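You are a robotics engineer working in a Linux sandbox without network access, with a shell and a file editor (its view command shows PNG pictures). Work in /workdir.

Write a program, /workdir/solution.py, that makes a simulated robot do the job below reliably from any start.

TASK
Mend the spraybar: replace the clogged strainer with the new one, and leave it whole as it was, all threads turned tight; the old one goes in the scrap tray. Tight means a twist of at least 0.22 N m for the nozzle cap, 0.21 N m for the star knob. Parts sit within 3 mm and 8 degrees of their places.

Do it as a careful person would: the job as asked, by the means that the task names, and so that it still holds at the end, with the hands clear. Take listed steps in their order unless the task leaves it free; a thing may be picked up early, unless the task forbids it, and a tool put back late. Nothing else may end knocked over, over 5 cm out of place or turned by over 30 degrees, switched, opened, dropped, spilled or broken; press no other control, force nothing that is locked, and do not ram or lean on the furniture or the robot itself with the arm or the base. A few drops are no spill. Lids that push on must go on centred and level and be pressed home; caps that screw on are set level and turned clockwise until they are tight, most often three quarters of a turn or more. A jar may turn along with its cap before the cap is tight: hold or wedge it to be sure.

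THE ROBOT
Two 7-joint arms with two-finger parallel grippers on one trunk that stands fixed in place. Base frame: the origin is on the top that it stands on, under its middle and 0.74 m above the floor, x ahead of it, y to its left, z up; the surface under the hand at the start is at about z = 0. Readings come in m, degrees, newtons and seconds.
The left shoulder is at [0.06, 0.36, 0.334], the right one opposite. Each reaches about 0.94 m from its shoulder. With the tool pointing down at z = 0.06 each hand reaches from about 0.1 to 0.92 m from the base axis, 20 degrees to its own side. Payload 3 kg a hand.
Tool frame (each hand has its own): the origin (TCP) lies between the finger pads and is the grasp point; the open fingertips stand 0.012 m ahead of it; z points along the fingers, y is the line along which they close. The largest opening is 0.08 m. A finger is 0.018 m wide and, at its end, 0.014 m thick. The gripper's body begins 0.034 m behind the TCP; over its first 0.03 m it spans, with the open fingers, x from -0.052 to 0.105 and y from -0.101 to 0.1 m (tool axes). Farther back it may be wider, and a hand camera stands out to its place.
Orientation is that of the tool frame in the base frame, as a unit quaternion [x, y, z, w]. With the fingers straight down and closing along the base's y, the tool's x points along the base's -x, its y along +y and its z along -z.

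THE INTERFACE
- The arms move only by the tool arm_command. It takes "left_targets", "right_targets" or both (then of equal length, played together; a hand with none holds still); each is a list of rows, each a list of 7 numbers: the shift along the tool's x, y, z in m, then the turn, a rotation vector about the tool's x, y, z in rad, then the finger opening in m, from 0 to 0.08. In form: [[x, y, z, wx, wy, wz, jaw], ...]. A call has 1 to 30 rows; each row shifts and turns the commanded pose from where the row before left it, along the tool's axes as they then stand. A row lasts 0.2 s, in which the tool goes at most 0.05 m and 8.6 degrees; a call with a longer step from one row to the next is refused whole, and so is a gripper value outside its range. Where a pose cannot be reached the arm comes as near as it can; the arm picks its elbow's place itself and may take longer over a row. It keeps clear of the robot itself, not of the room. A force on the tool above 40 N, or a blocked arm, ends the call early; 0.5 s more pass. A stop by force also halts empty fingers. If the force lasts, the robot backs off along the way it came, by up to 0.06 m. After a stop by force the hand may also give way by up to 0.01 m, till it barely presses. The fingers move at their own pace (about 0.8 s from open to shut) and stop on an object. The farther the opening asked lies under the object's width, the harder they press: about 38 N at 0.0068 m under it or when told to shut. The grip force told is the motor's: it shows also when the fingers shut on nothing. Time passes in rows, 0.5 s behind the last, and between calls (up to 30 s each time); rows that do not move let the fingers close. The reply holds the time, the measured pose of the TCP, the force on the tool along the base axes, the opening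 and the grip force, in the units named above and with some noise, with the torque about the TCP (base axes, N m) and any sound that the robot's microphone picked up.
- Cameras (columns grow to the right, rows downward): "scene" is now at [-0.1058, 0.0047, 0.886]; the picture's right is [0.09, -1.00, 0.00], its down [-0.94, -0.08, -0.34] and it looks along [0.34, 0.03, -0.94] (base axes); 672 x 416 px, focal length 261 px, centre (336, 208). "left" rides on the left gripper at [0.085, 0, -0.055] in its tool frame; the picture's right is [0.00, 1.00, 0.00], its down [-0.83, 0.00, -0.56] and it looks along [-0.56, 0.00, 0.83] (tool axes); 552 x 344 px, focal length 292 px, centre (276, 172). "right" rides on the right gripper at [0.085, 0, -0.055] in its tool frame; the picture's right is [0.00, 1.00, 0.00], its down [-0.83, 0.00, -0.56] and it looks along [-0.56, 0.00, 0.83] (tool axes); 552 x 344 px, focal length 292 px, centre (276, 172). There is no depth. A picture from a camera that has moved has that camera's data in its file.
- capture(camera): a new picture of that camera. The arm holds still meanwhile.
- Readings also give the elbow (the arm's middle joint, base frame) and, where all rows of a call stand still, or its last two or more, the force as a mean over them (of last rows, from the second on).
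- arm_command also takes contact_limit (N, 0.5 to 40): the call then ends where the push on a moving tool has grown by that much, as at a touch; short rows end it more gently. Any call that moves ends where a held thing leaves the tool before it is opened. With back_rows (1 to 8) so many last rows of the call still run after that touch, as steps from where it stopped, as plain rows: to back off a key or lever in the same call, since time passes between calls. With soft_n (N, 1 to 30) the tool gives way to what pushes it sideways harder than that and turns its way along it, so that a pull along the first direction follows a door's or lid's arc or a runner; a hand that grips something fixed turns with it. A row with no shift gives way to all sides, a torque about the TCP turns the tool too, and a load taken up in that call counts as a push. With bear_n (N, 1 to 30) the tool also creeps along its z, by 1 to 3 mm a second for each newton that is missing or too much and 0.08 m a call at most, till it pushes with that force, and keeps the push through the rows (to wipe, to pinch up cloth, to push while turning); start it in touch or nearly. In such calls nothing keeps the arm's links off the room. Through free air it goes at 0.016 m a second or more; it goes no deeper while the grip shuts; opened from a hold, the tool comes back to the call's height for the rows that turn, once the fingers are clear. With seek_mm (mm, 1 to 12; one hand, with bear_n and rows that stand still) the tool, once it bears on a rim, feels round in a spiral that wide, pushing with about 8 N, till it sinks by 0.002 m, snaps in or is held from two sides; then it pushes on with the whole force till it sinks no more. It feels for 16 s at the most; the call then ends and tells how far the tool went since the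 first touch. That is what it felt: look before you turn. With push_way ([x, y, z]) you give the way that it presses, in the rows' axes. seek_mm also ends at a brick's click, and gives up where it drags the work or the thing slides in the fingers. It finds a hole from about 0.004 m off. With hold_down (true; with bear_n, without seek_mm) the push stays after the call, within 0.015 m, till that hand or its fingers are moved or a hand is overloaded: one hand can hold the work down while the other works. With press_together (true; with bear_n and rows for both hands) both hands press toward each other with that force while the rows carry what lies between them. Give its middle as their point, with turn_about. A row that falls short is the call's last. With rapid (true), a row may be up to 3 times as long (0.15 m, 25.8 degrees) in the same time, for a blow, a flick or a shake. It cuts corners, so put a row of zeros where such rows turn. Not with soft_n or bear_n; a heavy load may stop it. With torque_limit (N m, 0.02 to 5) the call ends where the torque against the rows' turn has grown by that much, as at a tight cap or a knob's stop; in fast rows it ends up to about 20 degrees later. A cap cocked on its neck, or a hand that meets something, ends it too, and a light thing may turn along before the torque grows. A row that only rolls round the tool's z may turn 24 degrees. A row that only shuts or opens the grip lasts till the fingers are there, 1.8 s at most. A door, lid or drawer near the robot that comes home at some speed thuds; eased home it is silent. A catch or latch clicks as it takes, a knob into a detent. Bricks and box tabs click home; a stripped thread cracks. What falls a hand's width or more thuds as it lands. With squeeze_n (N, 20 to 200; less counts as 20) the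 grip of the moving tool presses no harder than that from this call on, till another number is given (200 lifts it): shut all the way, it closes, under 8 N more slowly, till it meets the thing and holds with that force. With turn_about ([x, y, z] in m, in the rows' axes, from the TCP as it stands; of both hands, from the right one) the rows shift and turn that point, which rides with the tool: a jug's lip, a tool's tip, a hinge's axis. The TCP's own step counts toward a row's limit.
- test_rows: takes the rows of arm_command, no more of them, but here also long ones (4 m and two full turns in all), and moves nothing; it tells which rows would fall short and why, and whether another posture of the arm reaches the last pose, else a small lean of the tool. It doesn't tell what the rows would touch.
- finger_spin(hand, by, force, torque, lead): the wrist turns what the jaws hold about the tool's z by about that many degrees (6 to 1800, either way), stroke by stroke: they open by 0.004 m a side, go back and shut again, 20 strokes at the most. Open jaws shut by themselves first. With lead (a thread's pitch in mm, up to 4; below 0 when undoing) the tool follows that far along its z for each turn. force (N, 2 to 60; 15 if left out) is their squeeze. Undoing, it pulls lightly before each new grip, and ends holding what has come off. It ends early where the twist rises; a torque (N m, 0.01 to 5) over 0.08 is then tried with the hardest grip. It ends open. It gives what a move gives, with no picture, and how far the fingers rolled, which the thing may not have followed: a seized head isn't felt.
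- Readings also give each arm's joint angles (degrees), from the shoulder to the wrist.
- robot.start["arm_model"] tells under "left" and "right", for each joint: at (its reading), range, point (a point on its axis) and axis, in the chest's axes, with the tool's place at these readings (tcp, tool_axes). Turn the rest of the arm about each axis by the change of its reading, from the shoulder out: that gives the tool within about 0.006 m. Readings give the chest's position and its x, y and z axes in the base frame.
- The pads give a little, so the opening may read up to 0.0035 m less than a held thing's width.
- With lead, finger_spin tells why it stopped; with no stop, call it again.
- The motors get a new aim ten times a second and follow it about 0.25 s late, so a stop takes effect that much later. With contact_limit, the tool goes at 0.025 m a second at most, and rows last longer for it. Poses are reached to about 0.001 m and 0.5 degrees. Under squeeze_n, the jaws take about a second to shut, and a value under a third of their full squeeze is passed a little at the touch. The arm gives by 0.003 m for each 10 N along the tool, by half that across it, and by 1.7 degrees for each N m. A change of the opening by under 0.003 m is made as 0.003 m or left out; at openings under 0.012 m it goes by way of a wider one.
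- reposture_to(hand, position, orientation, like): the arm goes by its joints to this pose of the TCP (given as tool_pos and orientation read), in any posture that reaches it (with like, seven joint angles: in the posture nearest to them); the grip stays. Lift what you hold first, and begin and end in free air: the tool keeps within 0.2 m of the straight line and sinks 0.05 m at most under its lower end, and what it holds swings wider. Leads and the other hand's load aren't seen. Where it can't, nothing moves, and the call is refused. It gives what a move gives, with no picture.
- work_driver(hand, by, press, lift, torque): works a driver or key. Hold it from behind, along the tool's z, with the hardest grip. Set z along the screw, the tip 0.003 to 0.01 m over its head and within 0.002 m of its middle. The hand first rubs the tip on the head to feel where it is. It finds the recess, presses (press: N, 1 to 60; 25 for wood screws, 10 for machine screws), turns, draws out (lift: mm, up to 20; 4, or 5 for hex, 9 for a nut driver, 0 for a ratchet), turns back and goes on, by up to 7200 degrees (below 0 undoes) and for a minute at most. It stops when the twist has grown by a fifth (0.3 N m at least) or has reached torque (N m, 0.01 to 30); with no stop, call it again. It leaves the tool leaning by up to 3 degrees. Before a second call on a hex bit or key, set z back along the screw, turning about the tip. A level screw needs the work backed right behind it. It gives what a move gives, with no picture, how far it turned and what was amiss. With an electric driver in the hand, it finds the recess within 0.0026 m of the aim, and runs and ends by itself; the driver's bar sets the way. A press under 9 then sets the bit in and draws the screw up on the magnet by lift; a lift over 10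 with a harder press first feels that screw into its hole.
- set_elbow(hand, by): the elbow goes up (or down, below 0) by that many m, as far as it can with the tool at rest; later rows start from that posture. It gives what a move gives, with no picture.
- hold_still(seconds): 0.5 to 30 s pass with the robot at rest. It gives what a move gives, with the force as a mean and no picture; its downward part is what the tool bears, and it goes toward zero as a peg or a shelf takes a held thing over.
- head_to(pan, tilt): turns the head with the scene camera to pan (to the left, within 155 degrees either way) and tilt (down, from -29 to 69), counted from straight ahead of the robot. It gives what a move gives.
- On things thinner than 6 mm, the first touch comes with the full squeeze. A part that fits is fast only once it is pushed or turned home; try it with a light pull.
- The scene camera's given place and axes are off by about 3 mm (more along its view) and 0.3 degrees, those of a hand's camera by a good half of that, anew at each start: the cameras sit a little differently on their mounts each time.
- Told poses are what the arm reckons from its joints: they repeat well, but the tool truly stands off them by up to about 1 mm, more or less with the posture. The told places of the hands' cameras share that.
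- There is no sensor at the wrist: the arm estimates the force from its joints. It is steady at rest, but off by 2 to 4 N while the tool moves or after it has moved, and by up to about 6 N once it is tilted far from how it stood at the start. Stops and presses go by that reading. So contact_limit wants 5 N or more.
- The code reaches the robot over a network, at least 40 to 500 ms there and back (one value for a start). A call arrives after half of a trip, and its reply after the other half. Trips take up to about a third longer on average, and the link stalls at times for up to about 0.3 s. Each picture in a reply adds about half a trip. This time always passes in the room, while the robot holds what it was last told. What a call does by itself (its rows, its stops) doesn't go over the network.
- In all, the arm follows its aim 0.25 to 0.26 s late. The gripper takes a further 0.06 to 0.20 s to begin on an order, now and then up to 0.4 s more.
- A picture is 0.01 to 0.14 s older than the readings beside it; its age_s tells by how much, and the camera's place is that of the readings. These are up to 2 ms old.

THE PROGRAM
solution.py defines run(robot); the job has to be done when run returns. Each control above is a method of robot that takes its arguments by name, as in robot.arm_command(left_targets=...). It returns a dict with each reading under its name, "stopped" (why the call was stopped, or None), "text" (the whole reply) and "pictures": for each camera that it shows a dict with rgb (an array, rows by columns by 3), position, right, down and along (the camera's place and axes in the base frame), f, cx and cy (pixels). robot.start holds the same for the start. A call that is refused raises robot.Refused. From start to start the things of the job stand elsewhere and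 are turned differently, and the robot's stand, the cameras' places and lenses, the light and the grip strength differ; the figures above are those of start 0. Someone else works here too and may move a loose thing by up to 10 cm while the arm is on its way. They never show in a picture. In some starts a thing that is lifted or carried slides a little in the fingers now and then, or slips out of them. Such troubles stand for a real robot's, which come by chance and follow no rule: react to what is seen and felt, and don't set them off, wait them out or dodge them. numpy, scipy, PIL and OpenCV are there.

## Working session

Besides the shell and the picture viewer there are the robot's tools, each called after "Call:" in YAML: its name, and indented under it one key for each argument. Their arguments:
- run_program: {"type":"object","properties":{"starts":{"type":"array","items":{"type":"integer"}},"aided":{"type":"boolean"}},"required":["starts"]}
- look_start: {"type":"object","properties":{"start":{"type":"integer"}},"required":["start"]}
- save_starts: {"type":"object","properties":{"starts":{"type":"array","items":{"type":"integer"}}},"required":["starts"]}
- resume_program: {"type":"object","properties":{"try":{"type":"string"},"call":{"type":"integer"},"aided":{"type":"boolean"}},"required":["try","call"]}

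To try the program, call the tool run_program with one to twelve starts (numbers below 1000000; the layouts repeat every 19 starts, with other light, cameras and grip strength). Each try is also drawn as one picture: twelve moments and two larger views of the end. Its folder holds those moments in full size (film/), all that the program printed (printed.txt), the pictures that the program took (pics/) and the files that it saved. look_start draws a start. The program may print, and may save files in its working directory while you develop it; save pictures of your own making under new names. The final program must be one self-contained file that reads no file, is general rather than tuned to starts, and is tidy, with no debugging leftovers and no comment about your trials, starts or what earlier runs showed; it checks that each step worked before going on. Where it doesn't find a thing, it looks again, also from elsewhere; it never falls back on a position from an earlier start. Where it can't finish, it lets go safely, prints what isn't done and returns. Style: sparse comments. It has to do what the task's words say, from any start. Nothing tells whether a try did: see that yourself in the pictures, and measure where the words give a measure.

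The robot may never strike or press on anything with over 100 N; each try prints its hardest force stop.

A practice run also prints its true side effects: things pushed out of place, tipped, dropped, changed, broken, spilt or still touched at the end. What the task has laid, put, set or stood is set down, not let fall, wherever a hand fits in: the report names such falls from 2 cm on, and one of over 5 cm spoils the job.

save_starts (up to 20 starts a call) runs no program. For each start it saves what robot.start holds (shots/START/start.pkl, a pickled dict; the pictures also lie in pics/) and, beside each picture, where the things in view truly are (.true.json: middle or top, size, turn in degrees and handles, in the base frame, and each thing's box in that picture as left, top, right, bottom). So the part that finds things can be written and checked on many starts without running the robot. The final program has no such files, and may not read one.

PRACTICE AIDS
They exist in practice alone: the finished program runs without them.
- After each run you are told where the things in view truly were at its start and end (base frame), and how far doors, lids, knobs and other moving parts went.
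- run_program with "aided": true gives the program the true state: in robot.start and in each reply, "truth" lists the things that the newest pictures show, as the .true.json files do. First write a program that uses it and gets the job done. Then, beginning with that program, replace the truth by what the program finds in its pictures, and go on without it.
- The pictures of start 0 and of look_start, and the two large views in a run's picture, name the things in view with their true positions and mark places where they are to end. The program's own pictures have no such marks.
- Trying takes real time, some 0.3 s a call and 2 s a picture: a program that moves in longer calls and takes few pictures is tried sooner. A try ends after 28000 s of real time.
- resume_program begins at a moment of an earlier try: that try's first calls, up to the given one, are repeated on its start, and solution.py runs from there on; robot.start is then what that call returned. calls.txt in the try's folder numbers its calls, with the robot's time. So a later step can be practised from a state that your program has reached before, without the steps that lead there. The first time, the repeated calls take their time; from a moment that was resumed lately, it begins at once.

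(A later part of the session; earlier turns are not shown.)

Call:
run_program:
  starts: [258,259,260,261,262,263,264,265,266,267,268,269]

```text
start 258: the program ran to its end; ended at 1505 s after 448 calls; force stops 0; side effects: none; picture: runs/054_start258/film.png
truly, at the start (base frame, m): brass tip middle [0.26, 0.235, 0.09], turned -90.0 degrees; new strainer middle [0.233, 0.361, 0.009], turned 89.0 degrees; brass tip middle [0.26, 0.145, 0.09], turned -90.0 degrees; brass tip middle [0.26, 0.055, 0.09], turned -90.0 degrees; brass tip middle [0.26, -0.035, 0.09], turned -90.0 degrees; nozzle guard middle [0.26, 0.1, 0.089], turned -90.0 degrees; nozzle cap middle [0.26, 0.235, 0.075], turned -90.0 degrees; nozzle cap middle [0.26, 0.145, 0.075], turned -90.0 degrees; nozzle cap middle [0.26, 0.055, 0.075], turned -90.0 degrees; nozzle cap middle [0.26, -0.035, 0.075], turned -90.0 degrees; star knob middle [0.26, 0.288, 0.105], turned -90.0 degrees; star knob middle [0.26, -0.088, 0.105], turned -90.0 degrees; penetrating oil can middle [0.69, -0.45, 0.099], turned -96.0 degrees; thread tape box middle [0.69, 0.62, 0.045], turned -86.0 degrees; leaflet middle [0.439, 0.115, 0.133], turned -100.0 degrees
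truly, at the end (base frame, m): brass tip middle [0.26, 0.235, 0.09], turned -90.0 degrees; brass tip middle [0.261, 0.145, 0.09], turned 178.0 degrees; brass tip middle [0.26, 0.055, 0.09], turned -90.0 degrees; brass tip middle [0.26, -0.035, 0.09], turned -90.0 degrees; nozzle guard middle [0.261, 0.1, 0.089], turned -90.0 degrees; nozzle cap middle [0.26, 0.235, 0.075], turned -90.0 degrees; nozzle cap middle [0.26, 0.145, 0.075], turned -32.0 degrees; nozzle cap middle [0.26, 0.055, 0.075], turned -90.0 degrees; nozzle cap middle [0.26, -0.035, 0.075], turned -90.0 degrees; star knob middle [0.26, 0.288, 0.105], turned 77.0 degrees; star knob middle [0.26, -0.088, 0.105], turned -101.0 degrees; clogged strainer middle [0.258, -0.236, 0.021], turned -105.0 degrees; scrap tray top [0.26, -0.235, 0.004], turned -90.0 degrees; leaflet middle [0.439, 0.115, 0.133], turned -100.0 degrees; strainer block middle [0.174, 0.324, 0.015], turned -104.0 degrees

start 259: the program ran to its end; ended at 1763 s after 449 calls; force stops 0; side effects: none; picture: runs/054_start259/film.png
truly, at the start (base frame, m): brass tip middle [0.21, 0.185, 0.09], turned -90.0 degrees; new strainer middle [0.27, 0.108, 0.017], turned 20.0 degrees; brass tip middle [0.21, 0.095, 0.09], turned -90.0 degrees; brass tip middle [0.21, 0.005, 0.09], turned -90.0 degrees; brass tip middle [0.21, -0.085, 0.09], turned -90.0 degrees; nozzle guard middle [0.21, 0.05, 0.089], turned -90.0 degrees; star knob middle [0.21, 0.238, 0.105], turned -90.0 degrees; star knob middle [0.21, -0.138, 0.105], turned -90.0 degrees; scrap tray top [0.21, -0.285, 0.004], turned -90.0 degrees; penetrating oil can middle [0.64, -0.5, 0.099], turned -96.0 degrees; leaflet middle [0.487, -0.018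, 0.133], turned -75.0 degrees
truly, at the end (base frame, m): brass tip middle [0.21, 0.185, 0.09], turned -90.0 degrees; brass tip middle [0.21, 0.095, 0.09], turned -105.0 degrees; brass tip middle [0.21, 0.005, 0.09], turned -90.0 degrees; brass tip middle [0.21, -0.085, 0.09], turned -90.0 degrees; nozzle guard middle [0.211, 0.05, 0.089], turned -90.0 degrees; nozzle cap middle [0.21, -0.085, 0.075], turned -90.0 degrees; star knob middle [0.21, 0.238, 0.105], turned 58.0 degrees; star knob middle [0.21, -0.138, 0.105], turned 11.0 degrees; clogged strainer middle [0.235, -0.288, 0.021], turned 179.0 degrees; scrap tray top [0.21, -0.285, 0.004], turned -90.0 degrees; leaflet middle [0.487, -0.018, 0.133], turned -75.0 degrees; strainer block middle [0.2, 0.34, 0.015], turned -90.0 degrees

start 260: the program ran to its end; ended at 1427 s after 410 calls; force stops 0; side effects: none; picture: runs/054_start260/film.png
truly, at the start (base frame, m): new strainer middle [0.35, 0.382, 0.017], turned 144.0 degrees; brass tip middle [0.31, 0.195, 0.09], turned -90.0 degrees; brass tip middle [0.31, 0.105, 0.09], turned -90.0 degrees; brass tip middle [0.31, 0.015, 0.09], turned -90.0 degrees; nozzle guard middle [0.31, 0.15, 0.089], turned -90.0 degrees; star knob middle [0.31, 0.338, 0.105], turned -90.0 degrees; star knob middle [0.31, -0.038, 0.105], turned -90.0 degrees; scrap tray top [0.31, -0.185, 0.004], turned -90.0 degrees; leaflet middle [0.612, 0.174, 0.133], turned -74.0 degrees; strainer block middle [0.3, 0.44, 0.015], turned -90.0 degrees
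truly, at the end (base frame, m): brass tip middle [0.31, 0.105, 0.09], turned -90.0 degrees; brass tip middle [0.31, 0.015, 0.09], turned -90.0 degrees; nozzle guard middle [0.31, 0.15, 0.089], turned -90.0 degrees; nozzle cap middle [0.31, 0.015, 0.075], turned -90.0 degrees; star knob middle [0.31, 0.338, 0.105], turned 67.0 degrees; star knob middle [0.31, -0.038, 0.105], turned 92.0 degrees; clogged strainer middle [0.336, -0.171, 0.021], turned 150.0 degrees; scrap tray top [0.31, -0.185, 0.004], turned -90.0 degrees; leaflet middle [0.612, 0.174, 0.133], turned -74.0 degrees; strainer block middle [0.3, 0.44, 0.015], turned -90.0 degrees

start 261: the program ran to its end; ended at 1454 s after 453 calls; force stops 0; side effects: none; picture: runs/054_start261/film.png
truly, at the start (base frame, m): brass tip middle [0.21, 0.135, 0.09], turned -90.0 degrees; new strainer middle [0.108, 0.258, 0.017], turned -23.0 degrees; brass tip middle [0.21, 0.045, 0.09], turned -90.0 degrees; brass tip middle [0.21, -0.045, 0.09], turned -90.0 degrees; brass tip middle [0.21, -0.135, 0.09], turned -90.0 degrees; nozzle guard middle [0.21, 0.0, 0.089], turned -90.0 degrees; nozzle cap middle [0.21, 0.135, 0.075], turned -90.0 degrees; nozzle cap middle [0.21, 0.045, 0.075], turned -90.0 degrees; nozzle cap middle [0.21, -0.045, 0.075], turned -90.0 degrees; nozzle cap middle [0.21, -0.135, 0.075], turned -90.0 degrees; star knob middle [0.21, 0.188, 0.105], turned -90.0 degrees; star knob middle [0.21, -0.188, 0.105], turned -90.0 degrees; leaflet middle [0.525, 0.039, 0.133], turned -102.0 degrees; penetrating oil can middle [0.64, -0.55, 0.099], turned -96.0 degrees; thread tape box middle [0.64, 0.52, 0.045], turned -86.0 degrees
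truly, at the end (base frame, m): brass tip middle [0.21, 0.135, 0.09], turned -90.0 degrees; brass tip middle [0.21, 0.045, 0.09], turned -149.0 degrees; brass tip middle [0.21, -0.045, 0.09], turned -90.0 degrees; brass tip middle [0.21, -0.135, 0.09], turned -90.0 degrees; nozzle guard middle [0.21, 0.0, 0.089], turned -90.0 degrees; nozzle cap middle [0.21, 0.135, 0.075], turned -90.0 degrees; nozzle cap middle [0.21, 0.045, 0.075], turned -119.0 degrees; nozzle cap middle [0.21, -0.045, 0.075], turned -90.0 degrees; nozzle cap middle [0.21, -0.135, 0.075], turned -90.0 degrees; star knob middle [0.21, 0.188, 0.105], turned -47.0 degrees; star knob middle [0.21, -0.188, 0.105], turned -36.0 degrees; clogged strainer middle [0.234, -0.336, 0.021], turned 166.0 degrees; scrap tray top [0.21, -0.335, 0.004], turned -90.0 degrees; leaflet middle [0.525, 0.039, 0.133], turned -102.0 degrees; strainer block middle [0.2, 0.29, 0.015], turned -90.0 degrees

start 262: the program ran to its end; ended at 1488 s after 415 calls; force stops 1, the hardest at 40 N; side effects: none; picture: runs/054_start262/film.png
truly, at the start (base frame, m): new strainer middle [0.403, 0.206, 0.017], turned 113.0 degrees; brass tip middle [0.31, 0.195, 0.09], turned -90.0 degrees; brass tip middle [0.31, 0.105, 0.09], turned -90.0 degrees; brass tip middle [0.31, 0.015, 0.09], turned -90.0 degrees; nozzle guard middle [0.31, 0.15, 0.089], turned -90.0 degrees; nozzle cap middle [0.31, 0.015, 0.075], turned -90.0 degrees; star knob middle [0.31, 0.338, 0.105], turned -90.0 degrees; star knob middle [0.31, -0.038, 0.105], turned -90.0 degrees; scrap tray top [0.31, -0.185, 0.004], turned -90.0 degrees; leaflet middle [0.662, 0.131, 0.133], turned -81.0 degrees; strainer block middle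 [0.3, 0.44, 0.015], turned -90.0 degrees
truly, at the end (base frame, m): brass tip middle [0.31, 0.195, 0.09], turned -154.0 degrees; brass tip middle [0.31, 0.105, 0.09], turned -90.0 degrees; brass tip middle [0.31, 0.015, 0.09], turned -90.0 degrees; nozzle guard middle [0.31, 0.149, 0.089], turned -90.0 degrees; nozzle cap middle [0.31, 0.015, 0.075], turned -90.0 degrees; star knob middle [0.31, 0.338, 0.105], turned 38.0 degrees; star knob middle [0.31, -0.038, 0.105], turned -17.0 degrees; clogged strainer middle [0.332, -0.171, 0.021], turned -120.0 degrees; scrap tray top [0.31, -0.185, 0.004], turned -90.0 degrees; leaflet middle [0.662, 0.131, 0.133], turned -81.0 degrees; strainer block middle [0.3, 0.44, 0.015], turned -90.0 degrees

start 263: the program ran to its end; ended at 1533 s after 423 calls; force stops 0; side effects: none; picture: runs/054_start263/film.png
truly, at the start (base frame, m): brass tip middle [0.26, 0.135, 0.09], turned -90.0 degrees; new strainer middle [0.198, 0.191, 0.017], turned 49.0 degrees; brass tip middle [0.26, 0.045, 0.09], turned -90.0 degrees; brass tip middle [0.26, -0.045, 0.09], turned -90.0 degrees; brass tip middle [0.26, -0.135, 0.09], turned -90.0 degrees; nozzle guard middle [0.26, 0.0, 0.089], turned -90.0 degrees; nozzle cap middle [0.26, 0.135, 0.075], turned -90.0 degrees; nozzle cap middle [0.26, 0.045, 0.075], turned -90.0 degrees; nozzle cap middle [0.26, -0.045, 0.075], turned -90.0 degrees; nozzle cap middle [0.26, -0.135, 0.075], turned -90.0 degrees; star knob middle [0.26, 0.188, 0.105], turned -90.0 degrees; star knob middle [0.26, -0.188, 0.105], turned -90.0 degrees; penetrating oil can middle [0.69, -0.55, 0.099], turned -96.0 degrees; leaflet middle [0.501, -0.066, 0.133], turned -75.0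 degrees; scrap tray middle [0.26, -0.335, 0.014], turned -90.0 degrees
truly, at the end (base frame, m): brass tip middle [0.26, 0.135, 0.09], turned -90.0 degrees; brass tip middle [0.26, 0.045, 0.09], turned -155.0 degrees; brass tip middle [0.26, -0.045, 0.09], turned -90.0 degrees; brass tip middle [0.26, -0.135, 0.09], turned -90.0 degrees; nozzle guard middle [0.26, 0.0, 0.089], turned -90.0 degrees; nozzle cap middle [0.26, 0.135, 0.075], turned -90.0 degrees; nozzle cap middle [0.26, 0.045, 0.075], turned -33.0 degrees; nozzle cap middle [0.26, -0.045, 0.075], turned -90.0 degrees; nozzle cap middle [0.26, -0.135, 0.075], turned -90.0 degrees; star knob middle [0.26, 0.188, 0.105], turned 22.0 degrees; star knob middle [0.26, -0.188, 0.105], turned -118.0 degrees; clogged strainer middle [0.26, -0.337, 0.021], turned -88.0 degrees; scrap tray top [0.26, -0.335, 0.004], turned -90.0 degrees; strainer block middle [0.25, 0.29, 0.015], turned -90.0 degrees; leaflet middle [0.501, -0.066, 0.133], turned -75.0 degrees

start 264: the program ran to its end; ended at 1361 s after 412 calls; force stops 0; side effects: none; picture: runs/054_start264/film.png
truly, at the start (base frame, m): brass tip middle [0.31, 0.095, 0.09], turned -90.0 degrees; brass tip middle [0.31, 0.005, 0.09], turned -90.0 degrees; brass tip middle [0.31, -0.085, 0.09], turned -90.0 degrees; nozzle guard middle [0.31, 0.05, 0.089], turned -90.0 degrees; nozzle cap middle [0.31, 0.185, 0.075], turned -90.0 degrees; nozzle cap middle [0.31, 0.095, 0.075], turned -90.0 degrees; nozzle cap middle [0.31, 0.005, 0.075], turned -90.0 degrees; nozzle cap middle [0.31, -0.085, 0.075], turned -90.0 degrees; star knob middle [0.31, 0.238, 0.105], turned -90.0 degrees; star knob middle [0.31, -0.138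, 0.105], turned -90.0 degrees; scrap tray top [0.31, -0.285, 0.004], turned -90.0 degrees; leaflet middle [0.544, -0.045, 0.133], turned -80.0 degrees; strainer block middle [0.3, 0.34, 0.015], turned -90.0 degrees; penetrating oil can middle [0.74, -0.5, 0.099], turned -96.0 degrees
truly, at the end (base frame, m): brass tip middle [0.31, 0.005, 0.09], turned -90.0 degrees; brass tip middle [0.31, -0.085, 0.09], turned -90.0 degrees; nozzle guard middle [0.31, 0.051, 0.089], turned -90.0 degrees; nozzle cap middle [0.31, 0.185, 0.075], turned -90.0 degrees; nozzle cap middle [0.31, 0.095, 0.075], turned 75.0 degrees; nozzle cap middle [0.31, 0.005, 0.075], turned -90.0 degrees; nozzle cap middle [0.31, -0.085, 0.075], turned -90.0 degrees; star knob middle [0.31, 0.238, 0.105], turned -60.0 degrees; star knob middle [0.31, -0.138, 0.105], turned 74.0 degrees; clogged strainer middle [0.309, -0.285, 0.021], turned 75.0 degrees; scrap tray top [0.31, -0.285, 0.004], turned -90.0 degrees; strainer block middle [0.3, 0.34, 0.015], turned -90.0 degrees; leaflet middle [0.544, -0.045, 0.133], turned -80.0 degrees

start 265: the program ran to its end; ended at 1668 s after 422 calls; force stops 0; side effects: none; picture: runs/054_start265/film.png
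truly, at the start (base frame, m): brass tip middle [0.26, 0.335, 0.09], turned -90.0 degrees; brass tip middle [0.26, 0.245, 0.09], turned -90.0 degrees; brass tip middle [0.26, 0.155, 0.09], turned -90.0 degrees; brass tip middle [0.26, 0.065, 0.09], turned -90.0 degrees; nozzle guard middle [0.26, 0.2, 0.089], turned -90.0 degrees; star knob middle [0.26, 0.388, 0.105], turned -90.0 degrees; star knob middle [0.26, 0.012, 0.105], turned -90.0 degrees; scrap tray top [0.26, -0.135, 0.004], turned -90.0 degrees; leaflet middle [0.458, 0.281, 0.133], turned -78.0 degrees; strainer block middle [0.25, 0.49, 0.015], turned -90.0 degrees
truly, at the end (base frame, m): brass tip middle [0.26, 0.335, 0.09], turned -90.0 degrees; brass tip middle [0.259, 0.245, 0.09], turned -135.0 degrees; brass tip middle [0.26, 0.155, 0.09], turned -90.0 degrees; brass tip middle [0.26, 0.065, 0.09], turned -90.0 degrees; nozzle guard middle [0.26, 0.2, 0.089], turned -90.0 degrees; nozzle cap middle [0.26, 0.065, 0.075], turned -90.0 degrees; star knob middle [0.26, 0.388, 0.105], turned -114.0 degrees; star knob middle [0.26, 0.012, 0.105], turned -111.0 degrees; clogged strainer middle [0.286, -0.122, 0.021], turned 105.0 degrees; scrap tray top [0.26, -0.135, 0.004], turned -90.0 degrees; leaflet middle [0.458, 0.281, 0.133], turned -78.0 degrees

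start 266: the program ran to its end; ended at 1498 s after 443 calls; force stops 0; side effects: none; picture: runs/054_start266/film.png
truly, at the start (base frame, m): brass tip middle [0.21, 0.135, 0.09], turned -90.0 degrees; new strainer middle [0.202, 0.363, 0.017], turned 37.0 degrees; brass tip middle [0.21, 0.045, 0.09], turned -90.0 degrees; brass tip middle [0.21, -0.045, 0.09], turned -90.0 degrees; brass tip middle [0.21, -0.135, 0.09], turned -90.0 degrees; nozzle guard middle [0.21, 0.0, 0.089], turned -90.0 degrees; star knob middle [0.21, 0.188, 0.105], turned -90.0 degrees; star knob middle [0.21, -0.188, 0.105], turned -90.0 degrees; scrap tray top [0.21, -0.335, 0.004], turned -90.0 degrees; penetrating oil can middle [0.64, -0.55, 0.099], turned -96.0 degrees; leaflet middle [0.454, 0.014, 0.133], turned -78.0 degrees; scrap tray middle [0.21, -0.335, 0.014], turned -90.0 degrees
truly, at the end (base frame, m): brass tip middle [0.21, 0.135, 0.09], turned -90.0 degrees; brass tip middle [0.21, 0.045, 0.09], turned -110.0 degrees; brass tip middle [0.21, -0.045, 0.09], turned -90.0 degrees; brass tip middle [0.21, -0.135, 0.09], turned -90.0 degrees; nozzle guard middle [0.21, -0.001, 0.089], turned -90.0 degrees; nozzle cap middle [0.21, -0.135, 0.075], turned -90.0 degrees; star knob middle [0.21, 0.188, 0.105], turned 156.0 degrees; star knob middle [0.21, -0.188, 0.105], turned -43.0 degrees; clogged strainer middle [0.234, -0.339, 0.021], turned -45.0 degrees; scrap tray top [0.21, -0.335, 0.004], turned -90.0 degrees; leaflet middle [0.454, 0.014, 0.133], turned -78.0 degrees; strainer block middle [0.2, 0.29, 0.015], turned -90.0 degrees
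the left knob slipped out

start 267: the program ran to its end; ended at 1642 s after 499 calls; force stops 0; side effects: none; picture: runs/054_start267/film.png
truly, at the start (base frame, m): brass tip middle [0.31, 0.235, 0.09], turned -90.0 degrees; new strainer middle [0.236, 0.432, 0.017], turned -127.0 degrees; brass tip middle [0.31, 0.145, 0.09], turned -90.0 degrees; brass tip middle [0.31, 0.055, 0.09], turned -90.0 degrees; nozzle guard middle [0.31, 0.1, 0.089], turned -90.0 degrees; star knob middle [0.31, 0.288, 0.105], turned -90.0 degrees; star knob middle [0.31, -0.088, 0.105], turned -90.0 degrees; leaflet middle [0.523, 0.137, 0.133], turned -101.0 degrees; strainer block middle [0.3, 0.39, 0.015], turned -90.0 degrees; scrap tray middle [0.31, -0.235, 0.014], turned -90.0 degrees
truly, at the end (base frame, m): brass tip middle [0.31, 0.235, 0.09], turned -90.0 degrees; brass tip middle [0.31, 0.145, 0.09], turned -33.0 degrees; brass tip middle [0.31, 0.055, 0.09], turned -90.0 degrees; brass tip middle [0.31, -0.035, 0.09], turned -90.0 degrees; nozzle guard middle [0.31, 0.101, 0.089], turned -90.0 degrees; nozzle cap middle [0.31, 0.055, 0.075], turned -90.0 degrees; nozzle cap middle [0.31, -0.035, 0.075], turned -90.0 degrees; star knob middle [0.31, 0.288, 0.105], turned 61.0 degrees; star knob middle [0.31, -0.088, 0.105], turned -150.0 degrees; clogged strainer middle [0.334, -0.233, 0.021], turned -120.0 degrees; scrap tray top [0.31, -0.235, 0.004], turned -90.0 degrees; leaflet middle [0.523, 0.137, 0.133], turned -101.0 degrees; strainer block middle [0.3, 0.39, 0.015], turned -90.0 degrees
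the cap slipped out

start 268: the program ran to its end; ended at 1755 s after 572 calls; force stops 0; side effects: none; picture: runs/054_start268/film.png
truly, at the start (base frame, m): brass tip middle [0.31, 0.235, 0.09], turned -90.0 degrees; new strainer middle [0.268, 0.469, 0.017], turned -134.0 degrees; brass tip middle [0.31, 0.145, 0.09], turned -90.0 degrees; brass tip middle [0.31, 0.055, 0.09], turned -90.0 degrees; nozzle guard middle [0.31, 0.1, 0.089], turned -90.0 degrees; star knob middle [0.31, 0.288, 0.105], turned -90.0 degrees; star knob middle [0.31, -0.088, 0.105], turned -90.0 degrees; leaflet middle [0.529, -0.025, 0.133], turned -96.0 degrees; strainer block middle [0.3, 0.39, 0.015], turned -90.0 degrees; thread tape box middle [0.74, 0.62, 0.045], turned -86.0 degrees; penetrating oil can middle [0.74, -0.45, 0.099], turned -96.0 degrees; scrap tray middle [0.31, -0.235, 0.014], turned -90.0 degrees
truly, at the end (base frame, m): 
the guard slipped out
Stopped: could not grip the guard. Not done: fit the guard; fit the left knob; fit the right knob

start 269: the program ran to its end; ended at 1851 s after 460 calls; force stops 0; side effects: none; picture: runs/054_start269/film.png
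truly, at the start (base frame, m): brass tip middle [0.21, 0.185, 0.09], turned -90.0 degrees; new strainer middle [0.108, 0.195, 0.017], turned 68.0 degrees; brass tip middle [0.21, 0.095, 0.09], turned -90.0 degrees; brass tip middle [0.21, 0.005, 0.09], turned -90.0 degrees; brass tip middle [0.21, -0.085, 0.09], turned -90.0 degrees; nozzle guard middle [0.21, 0.05, 0.089], turned -90.0 degrees; star knob middle [0.21, 0.238, 0.105], turned -90.0 degrees; star knob middle [0.21, -0.138, 0.105], turned -90.0 degrees; scrap tray top [0.21, -0.285, 0.004], turned -90.0 degrees; penetrating oil can middle [0.64, -0.5, 0.099], turned -96.0 degrees; leaflet middle [0.503, -0.023, 0.133], turned -90.0 degrees; scrap tray middle [0.21, -0.285, 0.014], turned -90.0 degrees
truly, at the end (base frame, m): brass tip middle [0.21, 0.185, 0.09], turned -90.0 degrees; brass tip middle [0.21, 0.096, 0.09], turned 29.0 degrees; brass tip middle [0.21, 0.005, 0.09], turned -90.0 degrees; brass tip middle [0.21, -0.085, 0.09], turned -90.0 degrees; nozzle guard middle [0.21, 0.051, 0.089], turned -90.0 degrees; nozzle cap middle [0.21, 0.005, 0.075], turned -90.0 degrees; nozzle cap middle [0.21, -0.085, 0.075], turned -90.0 degrees; star knob middle [0.21, 0.238, 0.105], turned 105.0 degrees; star knob middle [0.21, -0.138, 0.105], turned -158.0 degrees; clogged strainer middle [0.21, -0.282, 0.021], turned -1.0 degrees; scrap tray top [0.21, -0.285, 0.004], turned -90.0 degrees; leaflet middle [0.503, -0.023, 0.133], turned -90.0 degrees; strainer block middle [0.2, 0.34, 0.015], turned -90.0 degrees
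the cap slipped out
```

View /workdir/runs/054_start268/film.png

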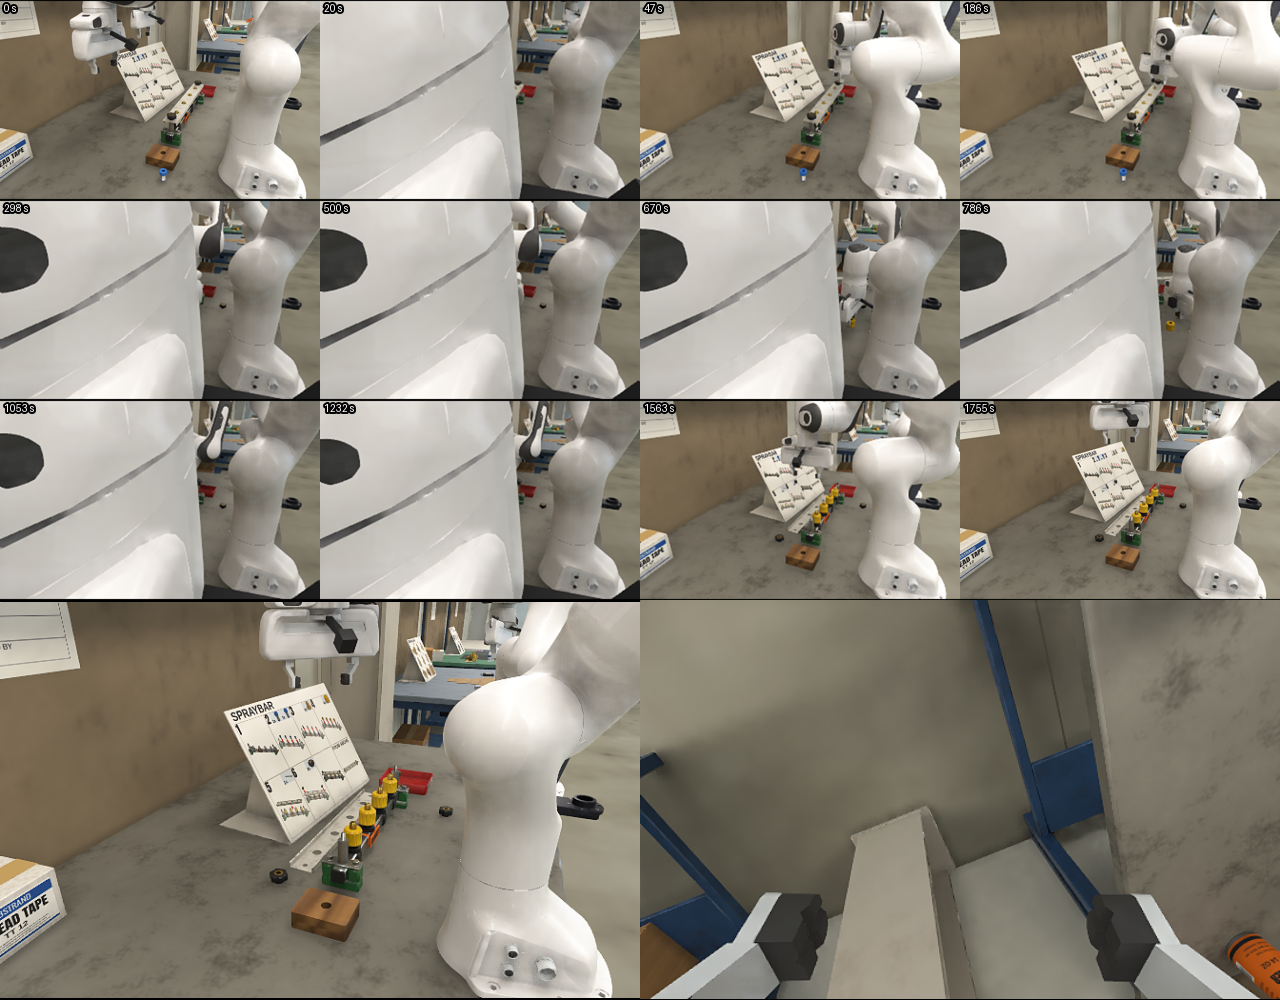

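```bash
cd /workdir; ls runs/054_start268 runs/054_start268/pics | head -150; tail -n 260 runs/054_start268/calls.txt | cut -c1-150 | head -120
```

```text
runs/054_start268:
calls.txt
film
film.png
pics
printed.txt
solution.py

runs/054_start268/pics:
000_left.json
000_left.png
000_right.json
000_right.png
000_scene.json
000_scene.png
007_right.json
007_right.png
010_right.json
010_right.png
017_left.json
017_left.png
019_left.json
019_left.png
027_left.json
027_left.png
030_left.json
030_left.png
034_left.json
034_left.png
037_left.json
037_left.png
065_left.json
065_left.png
075_left.json
075_left.png
086_right.json
086_right.png
089_right.json
089_right.png
093_right.json
093_right.png
096_right.json
096_right.png
126_right.json
126_right.png
135_right.json
135_right.png
152_right.json
152_right.png
161_right.json
161_right.png
165_right.json
165_right.png
170_right.json
170_right.png
195_right.json
195_right.png
204_right.json
204_right.png
223_right.json
223_right.png
233_right.json
233_right.png
246_right.json
246_right.png
248_right.json
248_right.png
257_right.json
257_right.png
268_right.json
268_right.png
279_right.json
279_right.png
287_right.json
287_right.png
290_right.json
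290_right.png
302_right.json
302_right.png
311_right.json
311_right.png
314_right.json
314_right.png
325_right.json
325_right.png
335_right.json
335_right.png
339_right.json
339_right.png
354_right.json
354_right.png
357_right.json
357_right.png
360_right.json
360_right.png
364_right.json
364_right.png
367_right.json
367_right.png
370_right.json
370_right.png
380_right.json
380_right.png
383_right.json
383_right.png
386_right.json
386_right.png
397_right.json
397_right.png
400_right.json
400_right.png
403_right.json
403_right.png
414_right.json
414_right.png
417_right.json
417_right.png
420_right.json
420_right.png
431_right.json
431_right.png
434_right.json
434_right.png
440_right.json
440_right.png
450_right.json
450_right.png
453_right.json
453_right.png
456_right.json
456_right.png
459_right.json
459_right.png
462_right.json
462_right.png
465_right.json
465_right.png
468_right.json
468_right.png
478_right.json
478_right.png
481_right.json
481_right.png
484_right.json
484_right.png
495_right.json
495_right.png
503_left.json
503_left.png
506_left.json
313 905.9 s arm_command
314 906.0 s capture
315 908.2 s arm_command
316 909.9 s arm_command
317 910.7 s arm_command
318 911.5 s arm_command
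319 912.3 s arm_command
320 913.1 s arm_command
321 914.6 s arm_command
322 915.6 s arm_command
323 915.9 s test_rows
324 922.5 s arm_command
325 923.6 s arm_command
326 924.6 s arm_command
327 924.8 s test_rows
328 926.6 s arm_command
329 926.7 s capture
330 928.0 s test_rows
331 931.2 s arm_command
332 931.3 s capture
333 931.5 s test_rows
334 936.3 s arm_command
335 936.4 s capture
336 948.7 s test_rows
337 950.3 s arm_command
338 950.4 s capture
339 951.8 s test_rows
340 955.0 s arm_command
341 955.1 s capture
342 955.3 s test_rows
343 960.5 s arm_command
344 960.6 s capture
345 990.8 s test_rows
346 994.4 s arm_command
347 996.6 s arm_command
348 998.2 s arm_command
349 1000.4 s arm_command
350 1001.8 s arm_command
351 1002.0 s test_rows
352 1004.0 s arm_command
353 1004.1 s capture
354 1005.3 s test_rows
355 1008.1 s arm_command
356 1008.2 s capture
357 1008.5 s test_rows
358 1013.7 s arm_command
359 1013.8 s capture
360 1043.9 s test_rows
361 1051.1 s arm_command
362 1053.3 s arm_command
363 1055.5 s arm_command
364 1057.2 s arm_command
365 1059.4 s arm_command
366 1060.8 s arm_command
367 1060.9 s test_rows
368 1063.0 s arm_command
369 1063.0 s capture
370 1064.3 s test_rows
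371 1067.1 s arm_command
372 1067.2 s capture
373 1067.4 s test_rows
374 1072.6 s arm_command
375 1072.8 s capture
376 1102.9 s test_rows
377 1110.1 s arm_command
378 1112.3 s arm_command
379 1114.5 s arm_command
380 1116.1 s arm_command
381 1118.3 s arm_command
382 1119.8 s arm_command
383 1119.9 s test_rows
384 1122.0 s arm_command
385 1122.0 s capture
386 1123.3 s test_rows
387 1126.2 s arm_command
388 1126.3 s capture
389 1126.5 s test_rows
390 1131.7 s arm_command
391 1131.8 s capture
392 1161.9 s test_rows
393 1169.2 s arm_command
394 1171.4 s arm_command
395 1173.6 s arm_command
396 1175.2 s arm_command
397 1177.4 s arm_command
398 1178.8 s arm_command
399 1179.0 s test_rows
400 1181.1 s arm_command
401 1181.2 s capture
402 1182.6 s test_rows
403 1185.6 s arm_command
404 1185.7 s capture
405 1185.9 s test_rows
406 1188.7 s arm_command
407 1191.1 s reposture_to
408 1191.2 s test_rows
409 1196.8 s arm_command
410 1196.9 s capture
411 1227.1 s test_rows
412 1231.7 s arm_command
413 1233.9 s arm_command
414 1235.5 s arm_command
415 1237.7 s arm_command
416 1239.1 s arm_command
417 1239.3 s test_rows
418 1241.3 s arm_command
419 1241.4 s capture
420 1242.8 s test_rows
421 1246.7 s arm_command
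422 1246.8 s capture
423 1255.2 s test_rows
424 1259.0 s arm_command
425 1259.1 s capture
426 1260.5 s test_rows
427 1264.5 s arm_command
428 1264.7 s capture
429 1272.9 s test_rows
430 1277.3 s arm_command
431 1277.4 s capture
432 1278.8 s test_rows
```

```bash
cd /workdir; ls runs/054_start268/pics/*.png | sed 's/.*\///' | tr '\n' ' '; echo; cat dev/mont.py; cat /tmp/crop.py; cat /tmp/st.py; cat /tmp/res.sh; cat dev/log.py; cat dev/x_guard.py dev/x_drop.py dev/x_res.py; sed -n 280,312p runs/054_start268/calls.txt
```

```text
000_left.png 000_right.png 000_scene.png 007_right.png 010_right.png 017_left.png 019_left.png 027_left.png 030_left.png 034_left.png 037_left.png 065_left.png 075_left.png 086_right.png 089_right.png 093_right.png 096_right.png 126_right.png 135_right.png 152_right.png 161_right.png 165_right.png 170_right.png 195_right.png 204_right.png 223_right.png 233_right.png 246_right.png 248_right.png 257_right.png 268_right.png 279_right.png 287_right.png 290_right.png 302_right.png 311_right.png 314_right.png 325_right.png 335_right.png 339_right.png 354_right.png 357_right.png 360_right.png 364_right.png 367_right.png 370_right.png 380_right.png 383_right.png 386_right.png 397_right.png 400_right.png 403_right.png 414_right.png 417_right.png 420_right.png 431_right.png 434_right.png 440_right.png 450_right.png 453_right.png 456_right.png 459_right.png 462_right.png 465_right.png 468_right.png 478_right.png 481_right.png 484_right.png 495_right.png 503_left.png 506_left.png 509_left.png 512_left.png 522_left.png 525_left.png 528_left.png 537_left.png 540_left.png 543_left.png 553_left.png 556_left.png 559_left.png 568_left.png 571_left.png 574_left.png 584_left.png 587_left.png 590_left.png 599_left.png 602_left.png 605_left.png 
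import sys
from PIL import Image, ImageDraw
out=sys.argv[1]; cols=int(sys.argv[2]); sc=float(sys.argv[3]); fs=sys.argv[4:]
ims=[Image.open(f).convert('RGB') for f in fs]
w=int(max(i.width for i in ims)*sc); h=int(max(i.height for i in ims)*sc)
M=Image.new('RGB',(w*cols,h*((len(ims)+cols-1)//cols)))
for k,(im,f) in enumerate(zip(ims,fs)):
    im=im.resize((int(im.width*sc),int(im.height*sc)),Image.LANCZOS)
    ImageDraw.Draw(im).text((3,3),'/'.join(f.split('/')[-3:]),fill=(255,255,0))
    M.paste(im,((k%cols)*w,(k//cols)*h))
M.save(out)
exec(open('/tmp/data.py').read())
from PIL import Image
# crop.py name pkls...
name=sys.argv[1]; ims=[]
for f in sys.argv[2:]:
    r,s,v=load(f); q=s['parts'][name]
    c=[t for t in r['truth'] if t['name']==TRUE[name] and 'centre' in t]
    if not c: continue
    t=min(c,key=lambda t:np.linalg.norm(v.project(np.array(t['centre']))-[276,190])+999*(t['centre'][2]>.06))
    px=v.project(np.array(t['centre'])); d=np.linalg.norm(t['centre']-v.at); h=int(.04*v.f/d)
    im=cv2.resize(cv2.getRectSubPix(np.ascontiguousarray(list(r['pictures'].values())[0]['rgb']),(2*h,2*h),tuple(map(float,px))),(190,190),interpolation=cv2.INTER_CUBIC)
    cv2.putText(im,'%s %d'%(f.split('/')[-1][:9],t['tilt']),(2,12),0,.4,(255,0,255),1); ims.append(im)
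while len(ims)%7: ims.append(ims[0]*0)
Image.fromarray(np.vstack([np.hstack(ims[i:i+7]) for i in range(0,len(ims),7)])).save('/tmp/a.png')
import sys; sys.path.insert(0,'/workdir/dev')
from fake import *
def restore(run,k,layout_start):
    r=Fake(layout_start); j=Dry(r); r.job=j; j.robot=r; j.verbose=2; j.n=layout_start
    st=pickle.load(open(f'/workdir/runs/{run}/step{k}.st','rb')); arm={a.name:a for a in j.arms}
    for q,d in zip(j.room.parts,st['parts']): q.__dict__.update(d); q.finder=arm.get(d['finder'])
    j.room.things={k:[Prism(*p) for p in v] for k,v in st['things'].items()}
    j.bar,j.bar_axes,j.bare,j.arm=st['bar'],st['bar_axes'],st['bare'],arm[st['arm']]
    for a in j.arms: a.mount=np.zeros(6); a.posture(READY_JOINTS if a is j.arm else PARKED_JOINTS)
    return j
def at_shot(j,f):
    r=pickle.load(open(f,'rb')); s=r['state']; name=list(r['pictures'])[0]; a=j.arms[name=='left']; j.arm=a
    for q in j.room.parts: q.foot,q.axes,q.mounted,q.seat=s['parts'][q.name]
    j.robot.put(name,s['p'],s['R'],s.get('q',a.chain.inverse(s['p'],s['R'])[0][0])); j.robot.state[name+'_opening']=j.robot.width=s['opening']; a.note(dict(j.robot.state)); a.told=a.p,a.R
    j.held=next((q for q in j.room.parts if q.name==s['held']),None); j.hold=s['hold'] and Hold(*s['hold']); a.jaw=0 if j.held else a.opening
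    return r
# res.sh RUN STEP NSTEPS [extra python]
echo "RESUME=('$1',$2); PLAN=lambda job, steps: steps[:$3]
$4" > /workdir/dev/x_res.py; sh /workdir/dev/build.sh x_res.py; grep -a "== STEP $2 " /workdir/runs/$1/log.txt


import pickle, sys, time, traceback, os, re
np.set_printoptions(precision=4, suppress=True, linewidth=250)
_LOG = open('log.txt', 'w')
_print = print
def print(*a, **kw):
    _print(*a, **kw)
    if 'file' not in kw: _log('PRINT', *a)
_S = dict(job=None, calls=0, drop=None, keep=True)
_TRUE = {'right knob': 'star knob', 'left knob': 'star knob', 'guard': 'nozzle guard', 'cap': 'nozzle cap', 'tip': 'brass tip',
         'clogged strainer': 'clogged strainer', 'new strainer': 'new strainer', 'tray': 'scrap tray', 'block': 'strainer block'}
def _log(*a):
    print('[%d %4.0f]' % (_S['calls'], max(arm.reply['t'] for arm in _S['job'].arms)), *a, file=_LOG, flush=True)
def _truth(part, middle):
    c = [t for t in _S.get('truth') or [] if t['name'] == _TRUE[part.name] and 'centre' in t]
    return min(c, key=lambda t: np.linalg.norm(t['centre'] - middle), default=None)
def _cmp(part, foot, axes):
    m = foot + axes[:, 2] * part.kind.height / 2; t = _truth(part, m)
    lean = '%.0f' % np.degrees(np.arccos(np.clip(axes[2, 2], -1, 1)))
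    return 'lean ' + lean if t is None else 'err %s lean %s/%s' % (((t['centre'] - m) * 1e3).round(1), lean, t['tilt'])
class _Robot:
    def __init__(self, robot): self._r = robot; self.start = robot.start; self.Refused = robot.Refused
    def __getattr__(self, name):
        def call(**kw):
            job = _S['job']
            if name == 'arm_command' and _S['drop'] is not None and job.held and sys._getframe(3).f_code.co_name == 'go':
                key = job.arm.name + '_targets'; rows = kw[key]
                if len(rows) > 5:
                    k = max(2, int(_S['drop'] * len(rows))); _S['drop'] = None
                    self._r.arm_command(**{key: rows[:k] + [[0.0] * 6 + [job.arm.opening + 0.01]] * 2}); _S['calls'] += 1
                    r = self._r.arm_command(**{key: [[0.0] * 7]}); _S['calls'] += 1
                    _log('DROPPED', job.held.name, np.array(r[job.arm.name + '_tool_pos']))
                    return dict(r, stopped='dropped')
            r = getattr(self._r, name)(**kw); _S['calls'] += 1
            if name == 'capture':
                arm = job.arms[kw['camera'] == 'left']; _S['truth'] = r.get('truth')
                why = sys._getframe(2).f_code.co_name
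                r['state'] = dict(q=arm.q, p=arm.p, R=arm.R, opening=arm.opening, gain=arm.gain, mount=arm.mount, held=job.held and job.held.name, hold=job.hold and tuple(job.hold),
                                  parts={q.name: (q.foot, q.axes, q.mounted, q.seat) for q in job.room.parts}, bar=(job.bar, job.bar_axes))
                pickle.dump(r, open('s%03d_%s.pkl' % (_S['calls'], why), 'wb'))
            elif name == 'test_rows':
                if 'fall short' in r['text']: _log('   ? test', r['text'][r['text'].find('('):][:110])
            else:
                odd = [l[:90] for l in r['text'].split('\n') if not l.startswith(('t:', 'left_', 'right_', 'chest', 'head pan', 'left joints', 'right joints', 'stops so far', 'hardest press', 'strokes'))]
                if name == 'finger_spin': _log('   spin', kw['by'], 'z %.4f -> %.4f' % (job.arm.p[2], r[kw['hand'] + '_tool_pos'][2]), odd)
                elif odd and not (sys._getframe(4).f_code.co_name == 'lower' and 'as much as was asked' in odd[0] and len(odd) == 1):
                    _log('   !', *(sys._getframe(k).f_code.co_name for k in (3, 4)), odd)
                    if 'leant' in r['text'] or 'blocked' in r['text']: pickle.dump(({k: v for k, v in r.items() if k != 'pictures'}, kw, job.arm.told, job.arm.q, _state(job)), open('odd%d.pk' % _S['calls'], 'wb')); _log('     q', r[job.arm.name + '_joint angles'], 'p', r[job.arm.name + '_tool_pos'], r[job.arm.name + '_elbow'])
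            return r
        return call
def _wrap(name, after):
    inner = getattr(Job, name)
    def outer(self, *a, **kw):
        out = inner(self, *a, **kw); after(self, out, *a, **kw); return out
    outer.__name__ = name
    setattr(Job, name, outer)
def _pose(arm): return '%s %s yaw %.0f tilt %.0f roll %.0f' % (arm.name[0], arm.p.round(3), heading([arm.R[1, 1], -arm.R[0, 1]]), np.degrees(np.arcsin(arm.R[2, 0])), np.degrees(np.arcsin(arm.R[2, 1])))
_wrap('spot', lambda s, out, part, views, within=0: (out or part not in (s.tray, s.block)) and _log('spot', part.name, out, *((part.foot.round(3), _cmp(part, part.foot, part.axes) if len(views) == 1 else '') if out else ())))
_wrap('spot_guard', lambda s, out, *a: _log('spot_guard', out, *((s.guard.foot.round(3), 'yaw %.1f' % heading(s.guard.axes[:, 0]), _cmp(s.guard, s.guard.foot, s.guard.axes)) if out else ())))
_gg = gauge_guard
def gauge_guard(views, edges, foot, axes):
    r = _gg(views, edges, foot, axes); _log('gauge', len(views), foot.round(3), '-> %.2f' % r[0], r[1].round(3), r[2][2].round(3), _cmp(_S['job'].guard, *r[1:])); return r
_wrap('spot_on_seat', lambda s, out, part, view: _log('on seat', part.name, out, *(('dz %.1f' % ((part.foot[2] - part.seat[2]) * 1e3), _cmp(part, part.foot, part.axes)) if out else ())))
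_wrap('look_at_hold', lambda s, out, *a: _log('hold', s.held.name, _pose(s.arm), 'op %.4f dz %.1f' % (s.arm.opening, (s.hold.foot[2] - s.held.kind.grip) * 1e3), _cmp(s.held, *s.held_pose())))
_wrap('calibrate', lambda s, out, knob: _log('calibrated', s.arm.name, s.arm.mount is not None and (s.arm.mount[:3] * 1e3).round(1), knob.seat))
_wrap('hover', lambda s, out, part, *a: _log('hover', part.name, out and (_pose(s.arm), 'jaw %.3f' % out[2], 'TIGHT' * out[3], 'relay' * (not out[4]))))
_wrap('lower', lambda s, out, part, *a: abs(out) > 0.002 and _log('lowered', part.name, 'short by %.1f' % (out * 1e3)))
_wrap('turn_over', lambda s, out, part: _log('TURNED OVER', not part.overturned, _pose(s.arm), s.arm.opening))
_wrap('drag', lambda s, out, part: _log('DRAG', part.name, out))
_wrap('seat', lambda s, out, part: out or _log('SEAT FAILED', part.name))
_wrap('tighten', lambda s, out, part: _log('tight', part.name, out))
_follow = Arm.follow
def follow(self, poses, *a, **kw):
    q0, told = self.q, self.told
    ok = _follow(self, poses, *a, **kw)
    if ok and sys._getframe(1).f_code.co_name == 'go': _S.setdefault('ways', []).append((self.name, q0, told, poses, self.q)); pickle.dump(_S['ways'], open('ways.pk', 'wb'))
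    return ok
Arm.follow = follow
def _state(job):
    P = lambda x: None if x is None else tuple(x)
    return dict(parts=[{k: (v.name if k == 'finder' and v else v) for k, v in q.__dict__.items() if k in ('foot', 'axes', 'mounted', 'seat', 'finder', 'overturned')} for q in job.room.parts],
                things={k: [tuple(p) for p in v] for k, v in job.room.things.items()}, bar=job.bar, bar_axes=job.bar_axes, bare=job.bare, arm=job.arm and job.arm.name,
                arms=[(a.gain, a.mount, a.jaw) for a in job.arms], calls=_S['calls'])
def _restore(job, st):
    arm = {a.name: a for a in job.arms}
    for q, d in zip(job.room.parts, st['parts']): q.__dict__.update(d); q.finder = arm.get(d['finder'])
    job.room.things = {k: [Prism(*p) for p in v] for k, v in st['things'].items()}
    job.bar, job.bar_axes, job.bare, job.arm = st['bar'], st['bar_axes'], st['bare'], arm[st['arm']]
    for a, (a.gain, a.mount, a.jaw) in zip(job.arms, st['arms']): pass
    _S['calls'] = st['calls']
_steps = Job.steps
def _dev_steps(job):
    steps, first = _steps(job), 0
    if RESUME:
        _restore(job, pickle.load(open('/workdir/runs/%s/step%d.st' % RESUME, 'rb'))); first = RESUME[1]
    def do(k, name, f):
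        pickle.dump(_state(job), open('step%d.st' % k, 'wb')); _log('== STEP', k, name)
        if DROP and job.rng.random() < DROP.get(k, 0): _S['drop'] = job.rng.uniform(0.15, 0.95)
        try: f()
        except Exception as e:
            if not isinstance(e, Trouble): traceback.print_exc(file=_LOG); print('CRASH', repr(e))
            raise
        _S['drop'] = None
    return PLAN(job, [(name, partial(do, k, name, f)) for k, (name, f) in enumerate(steps)][first:])
Job.steps = _dev_steps
RESUME, DROP, PLAN = None, None, lambda job, steps: steps
_run = run
def run(robot):
    init = Job.__init__
    def keep(self, r):
        _S['job'] = self; init(self, r); self.rng = np.random.default_rng(int(abs(np.sum(r.start['pictures']['scene']['position'])) * 1e6) if 'scene' in r.start['pictures'] else 0)
    Job.__init__ = keep
    t = time.process_time()
    try: _run(_Robot(robot))
    except Exception as e: traceback.print_exc(file=_LOG); print('CRASH', repr(e))
    _log('cpu %.0f s' % (time.process_time() - t))
DROP = {3: 1.0}
_steps0 = _steps
def _steps(job):
    s = _steps0(job)
    return s[:4] + [s[10]]
DROP = {k: 1.0 for k in range(1, 13)}
def PLAN(job, steps):
    def safe(f):
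        try: f()
        except Trouble as e:
            _log('TROUBLE', e)
            if job.held: raise
            _S['bad'] = _S.get('bad', 0) + 1
            if _S['bad'] > 2: raise
    return [(n, partial(safe, f) if 'guard' not in n else f) for n, f in steps]
RESUME=('038_start219',7); PLAN=lambda job, steps: steps[:1]

280 791.3 s arm_command
281 792.1 s arm_command
282 792.9 s arm_command
283 794.9 s arm_command
284 797.0 s arm_command
285 798.0 s arm_command
286 799.2 s arm_command
287 799.3 s capture
288 799.6 s test_rows
289 802.8 s arm_command
290 802.9 s capture
291 804.1 s arm_command
292 805.7 s arm_command
293 806.5 s arm_command
294 807.3 s arm_command
295 808.1 s arm_command
296 808.9 s arm_command
297 810.5 s arm_command
298 811.6 s arm_command
299 811.7 s test_rows
300 813.7 s arm_command
301 813.8 s capture
302 814.7 s arm_command
303 815.5 s arm_command
304 816.4 s arm_command
305 817.2 s arm_command
306 821.4 s arm_command
307 822.8 s arm_command
308 895.6 s finger_spin
309 896.8 s arm_command
310 896.9 s capture
311 897.3 s test_rows
312 903.9 s arm_command
```

```bash
cd /workdir; P=runs/054_start268/pics; python dev/mont.py /tmp/a.png 3 0.8 $P/325_right.png $P/335_right.png $P/339_right.png $P/354_right.png $P/357_right.png $P/360_right.png $P/364_right.png $P/367_right.png $P/370_right.png $P/380_right.png $P/431_right.png $P/522_left.png
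```

```text
(no output)
```

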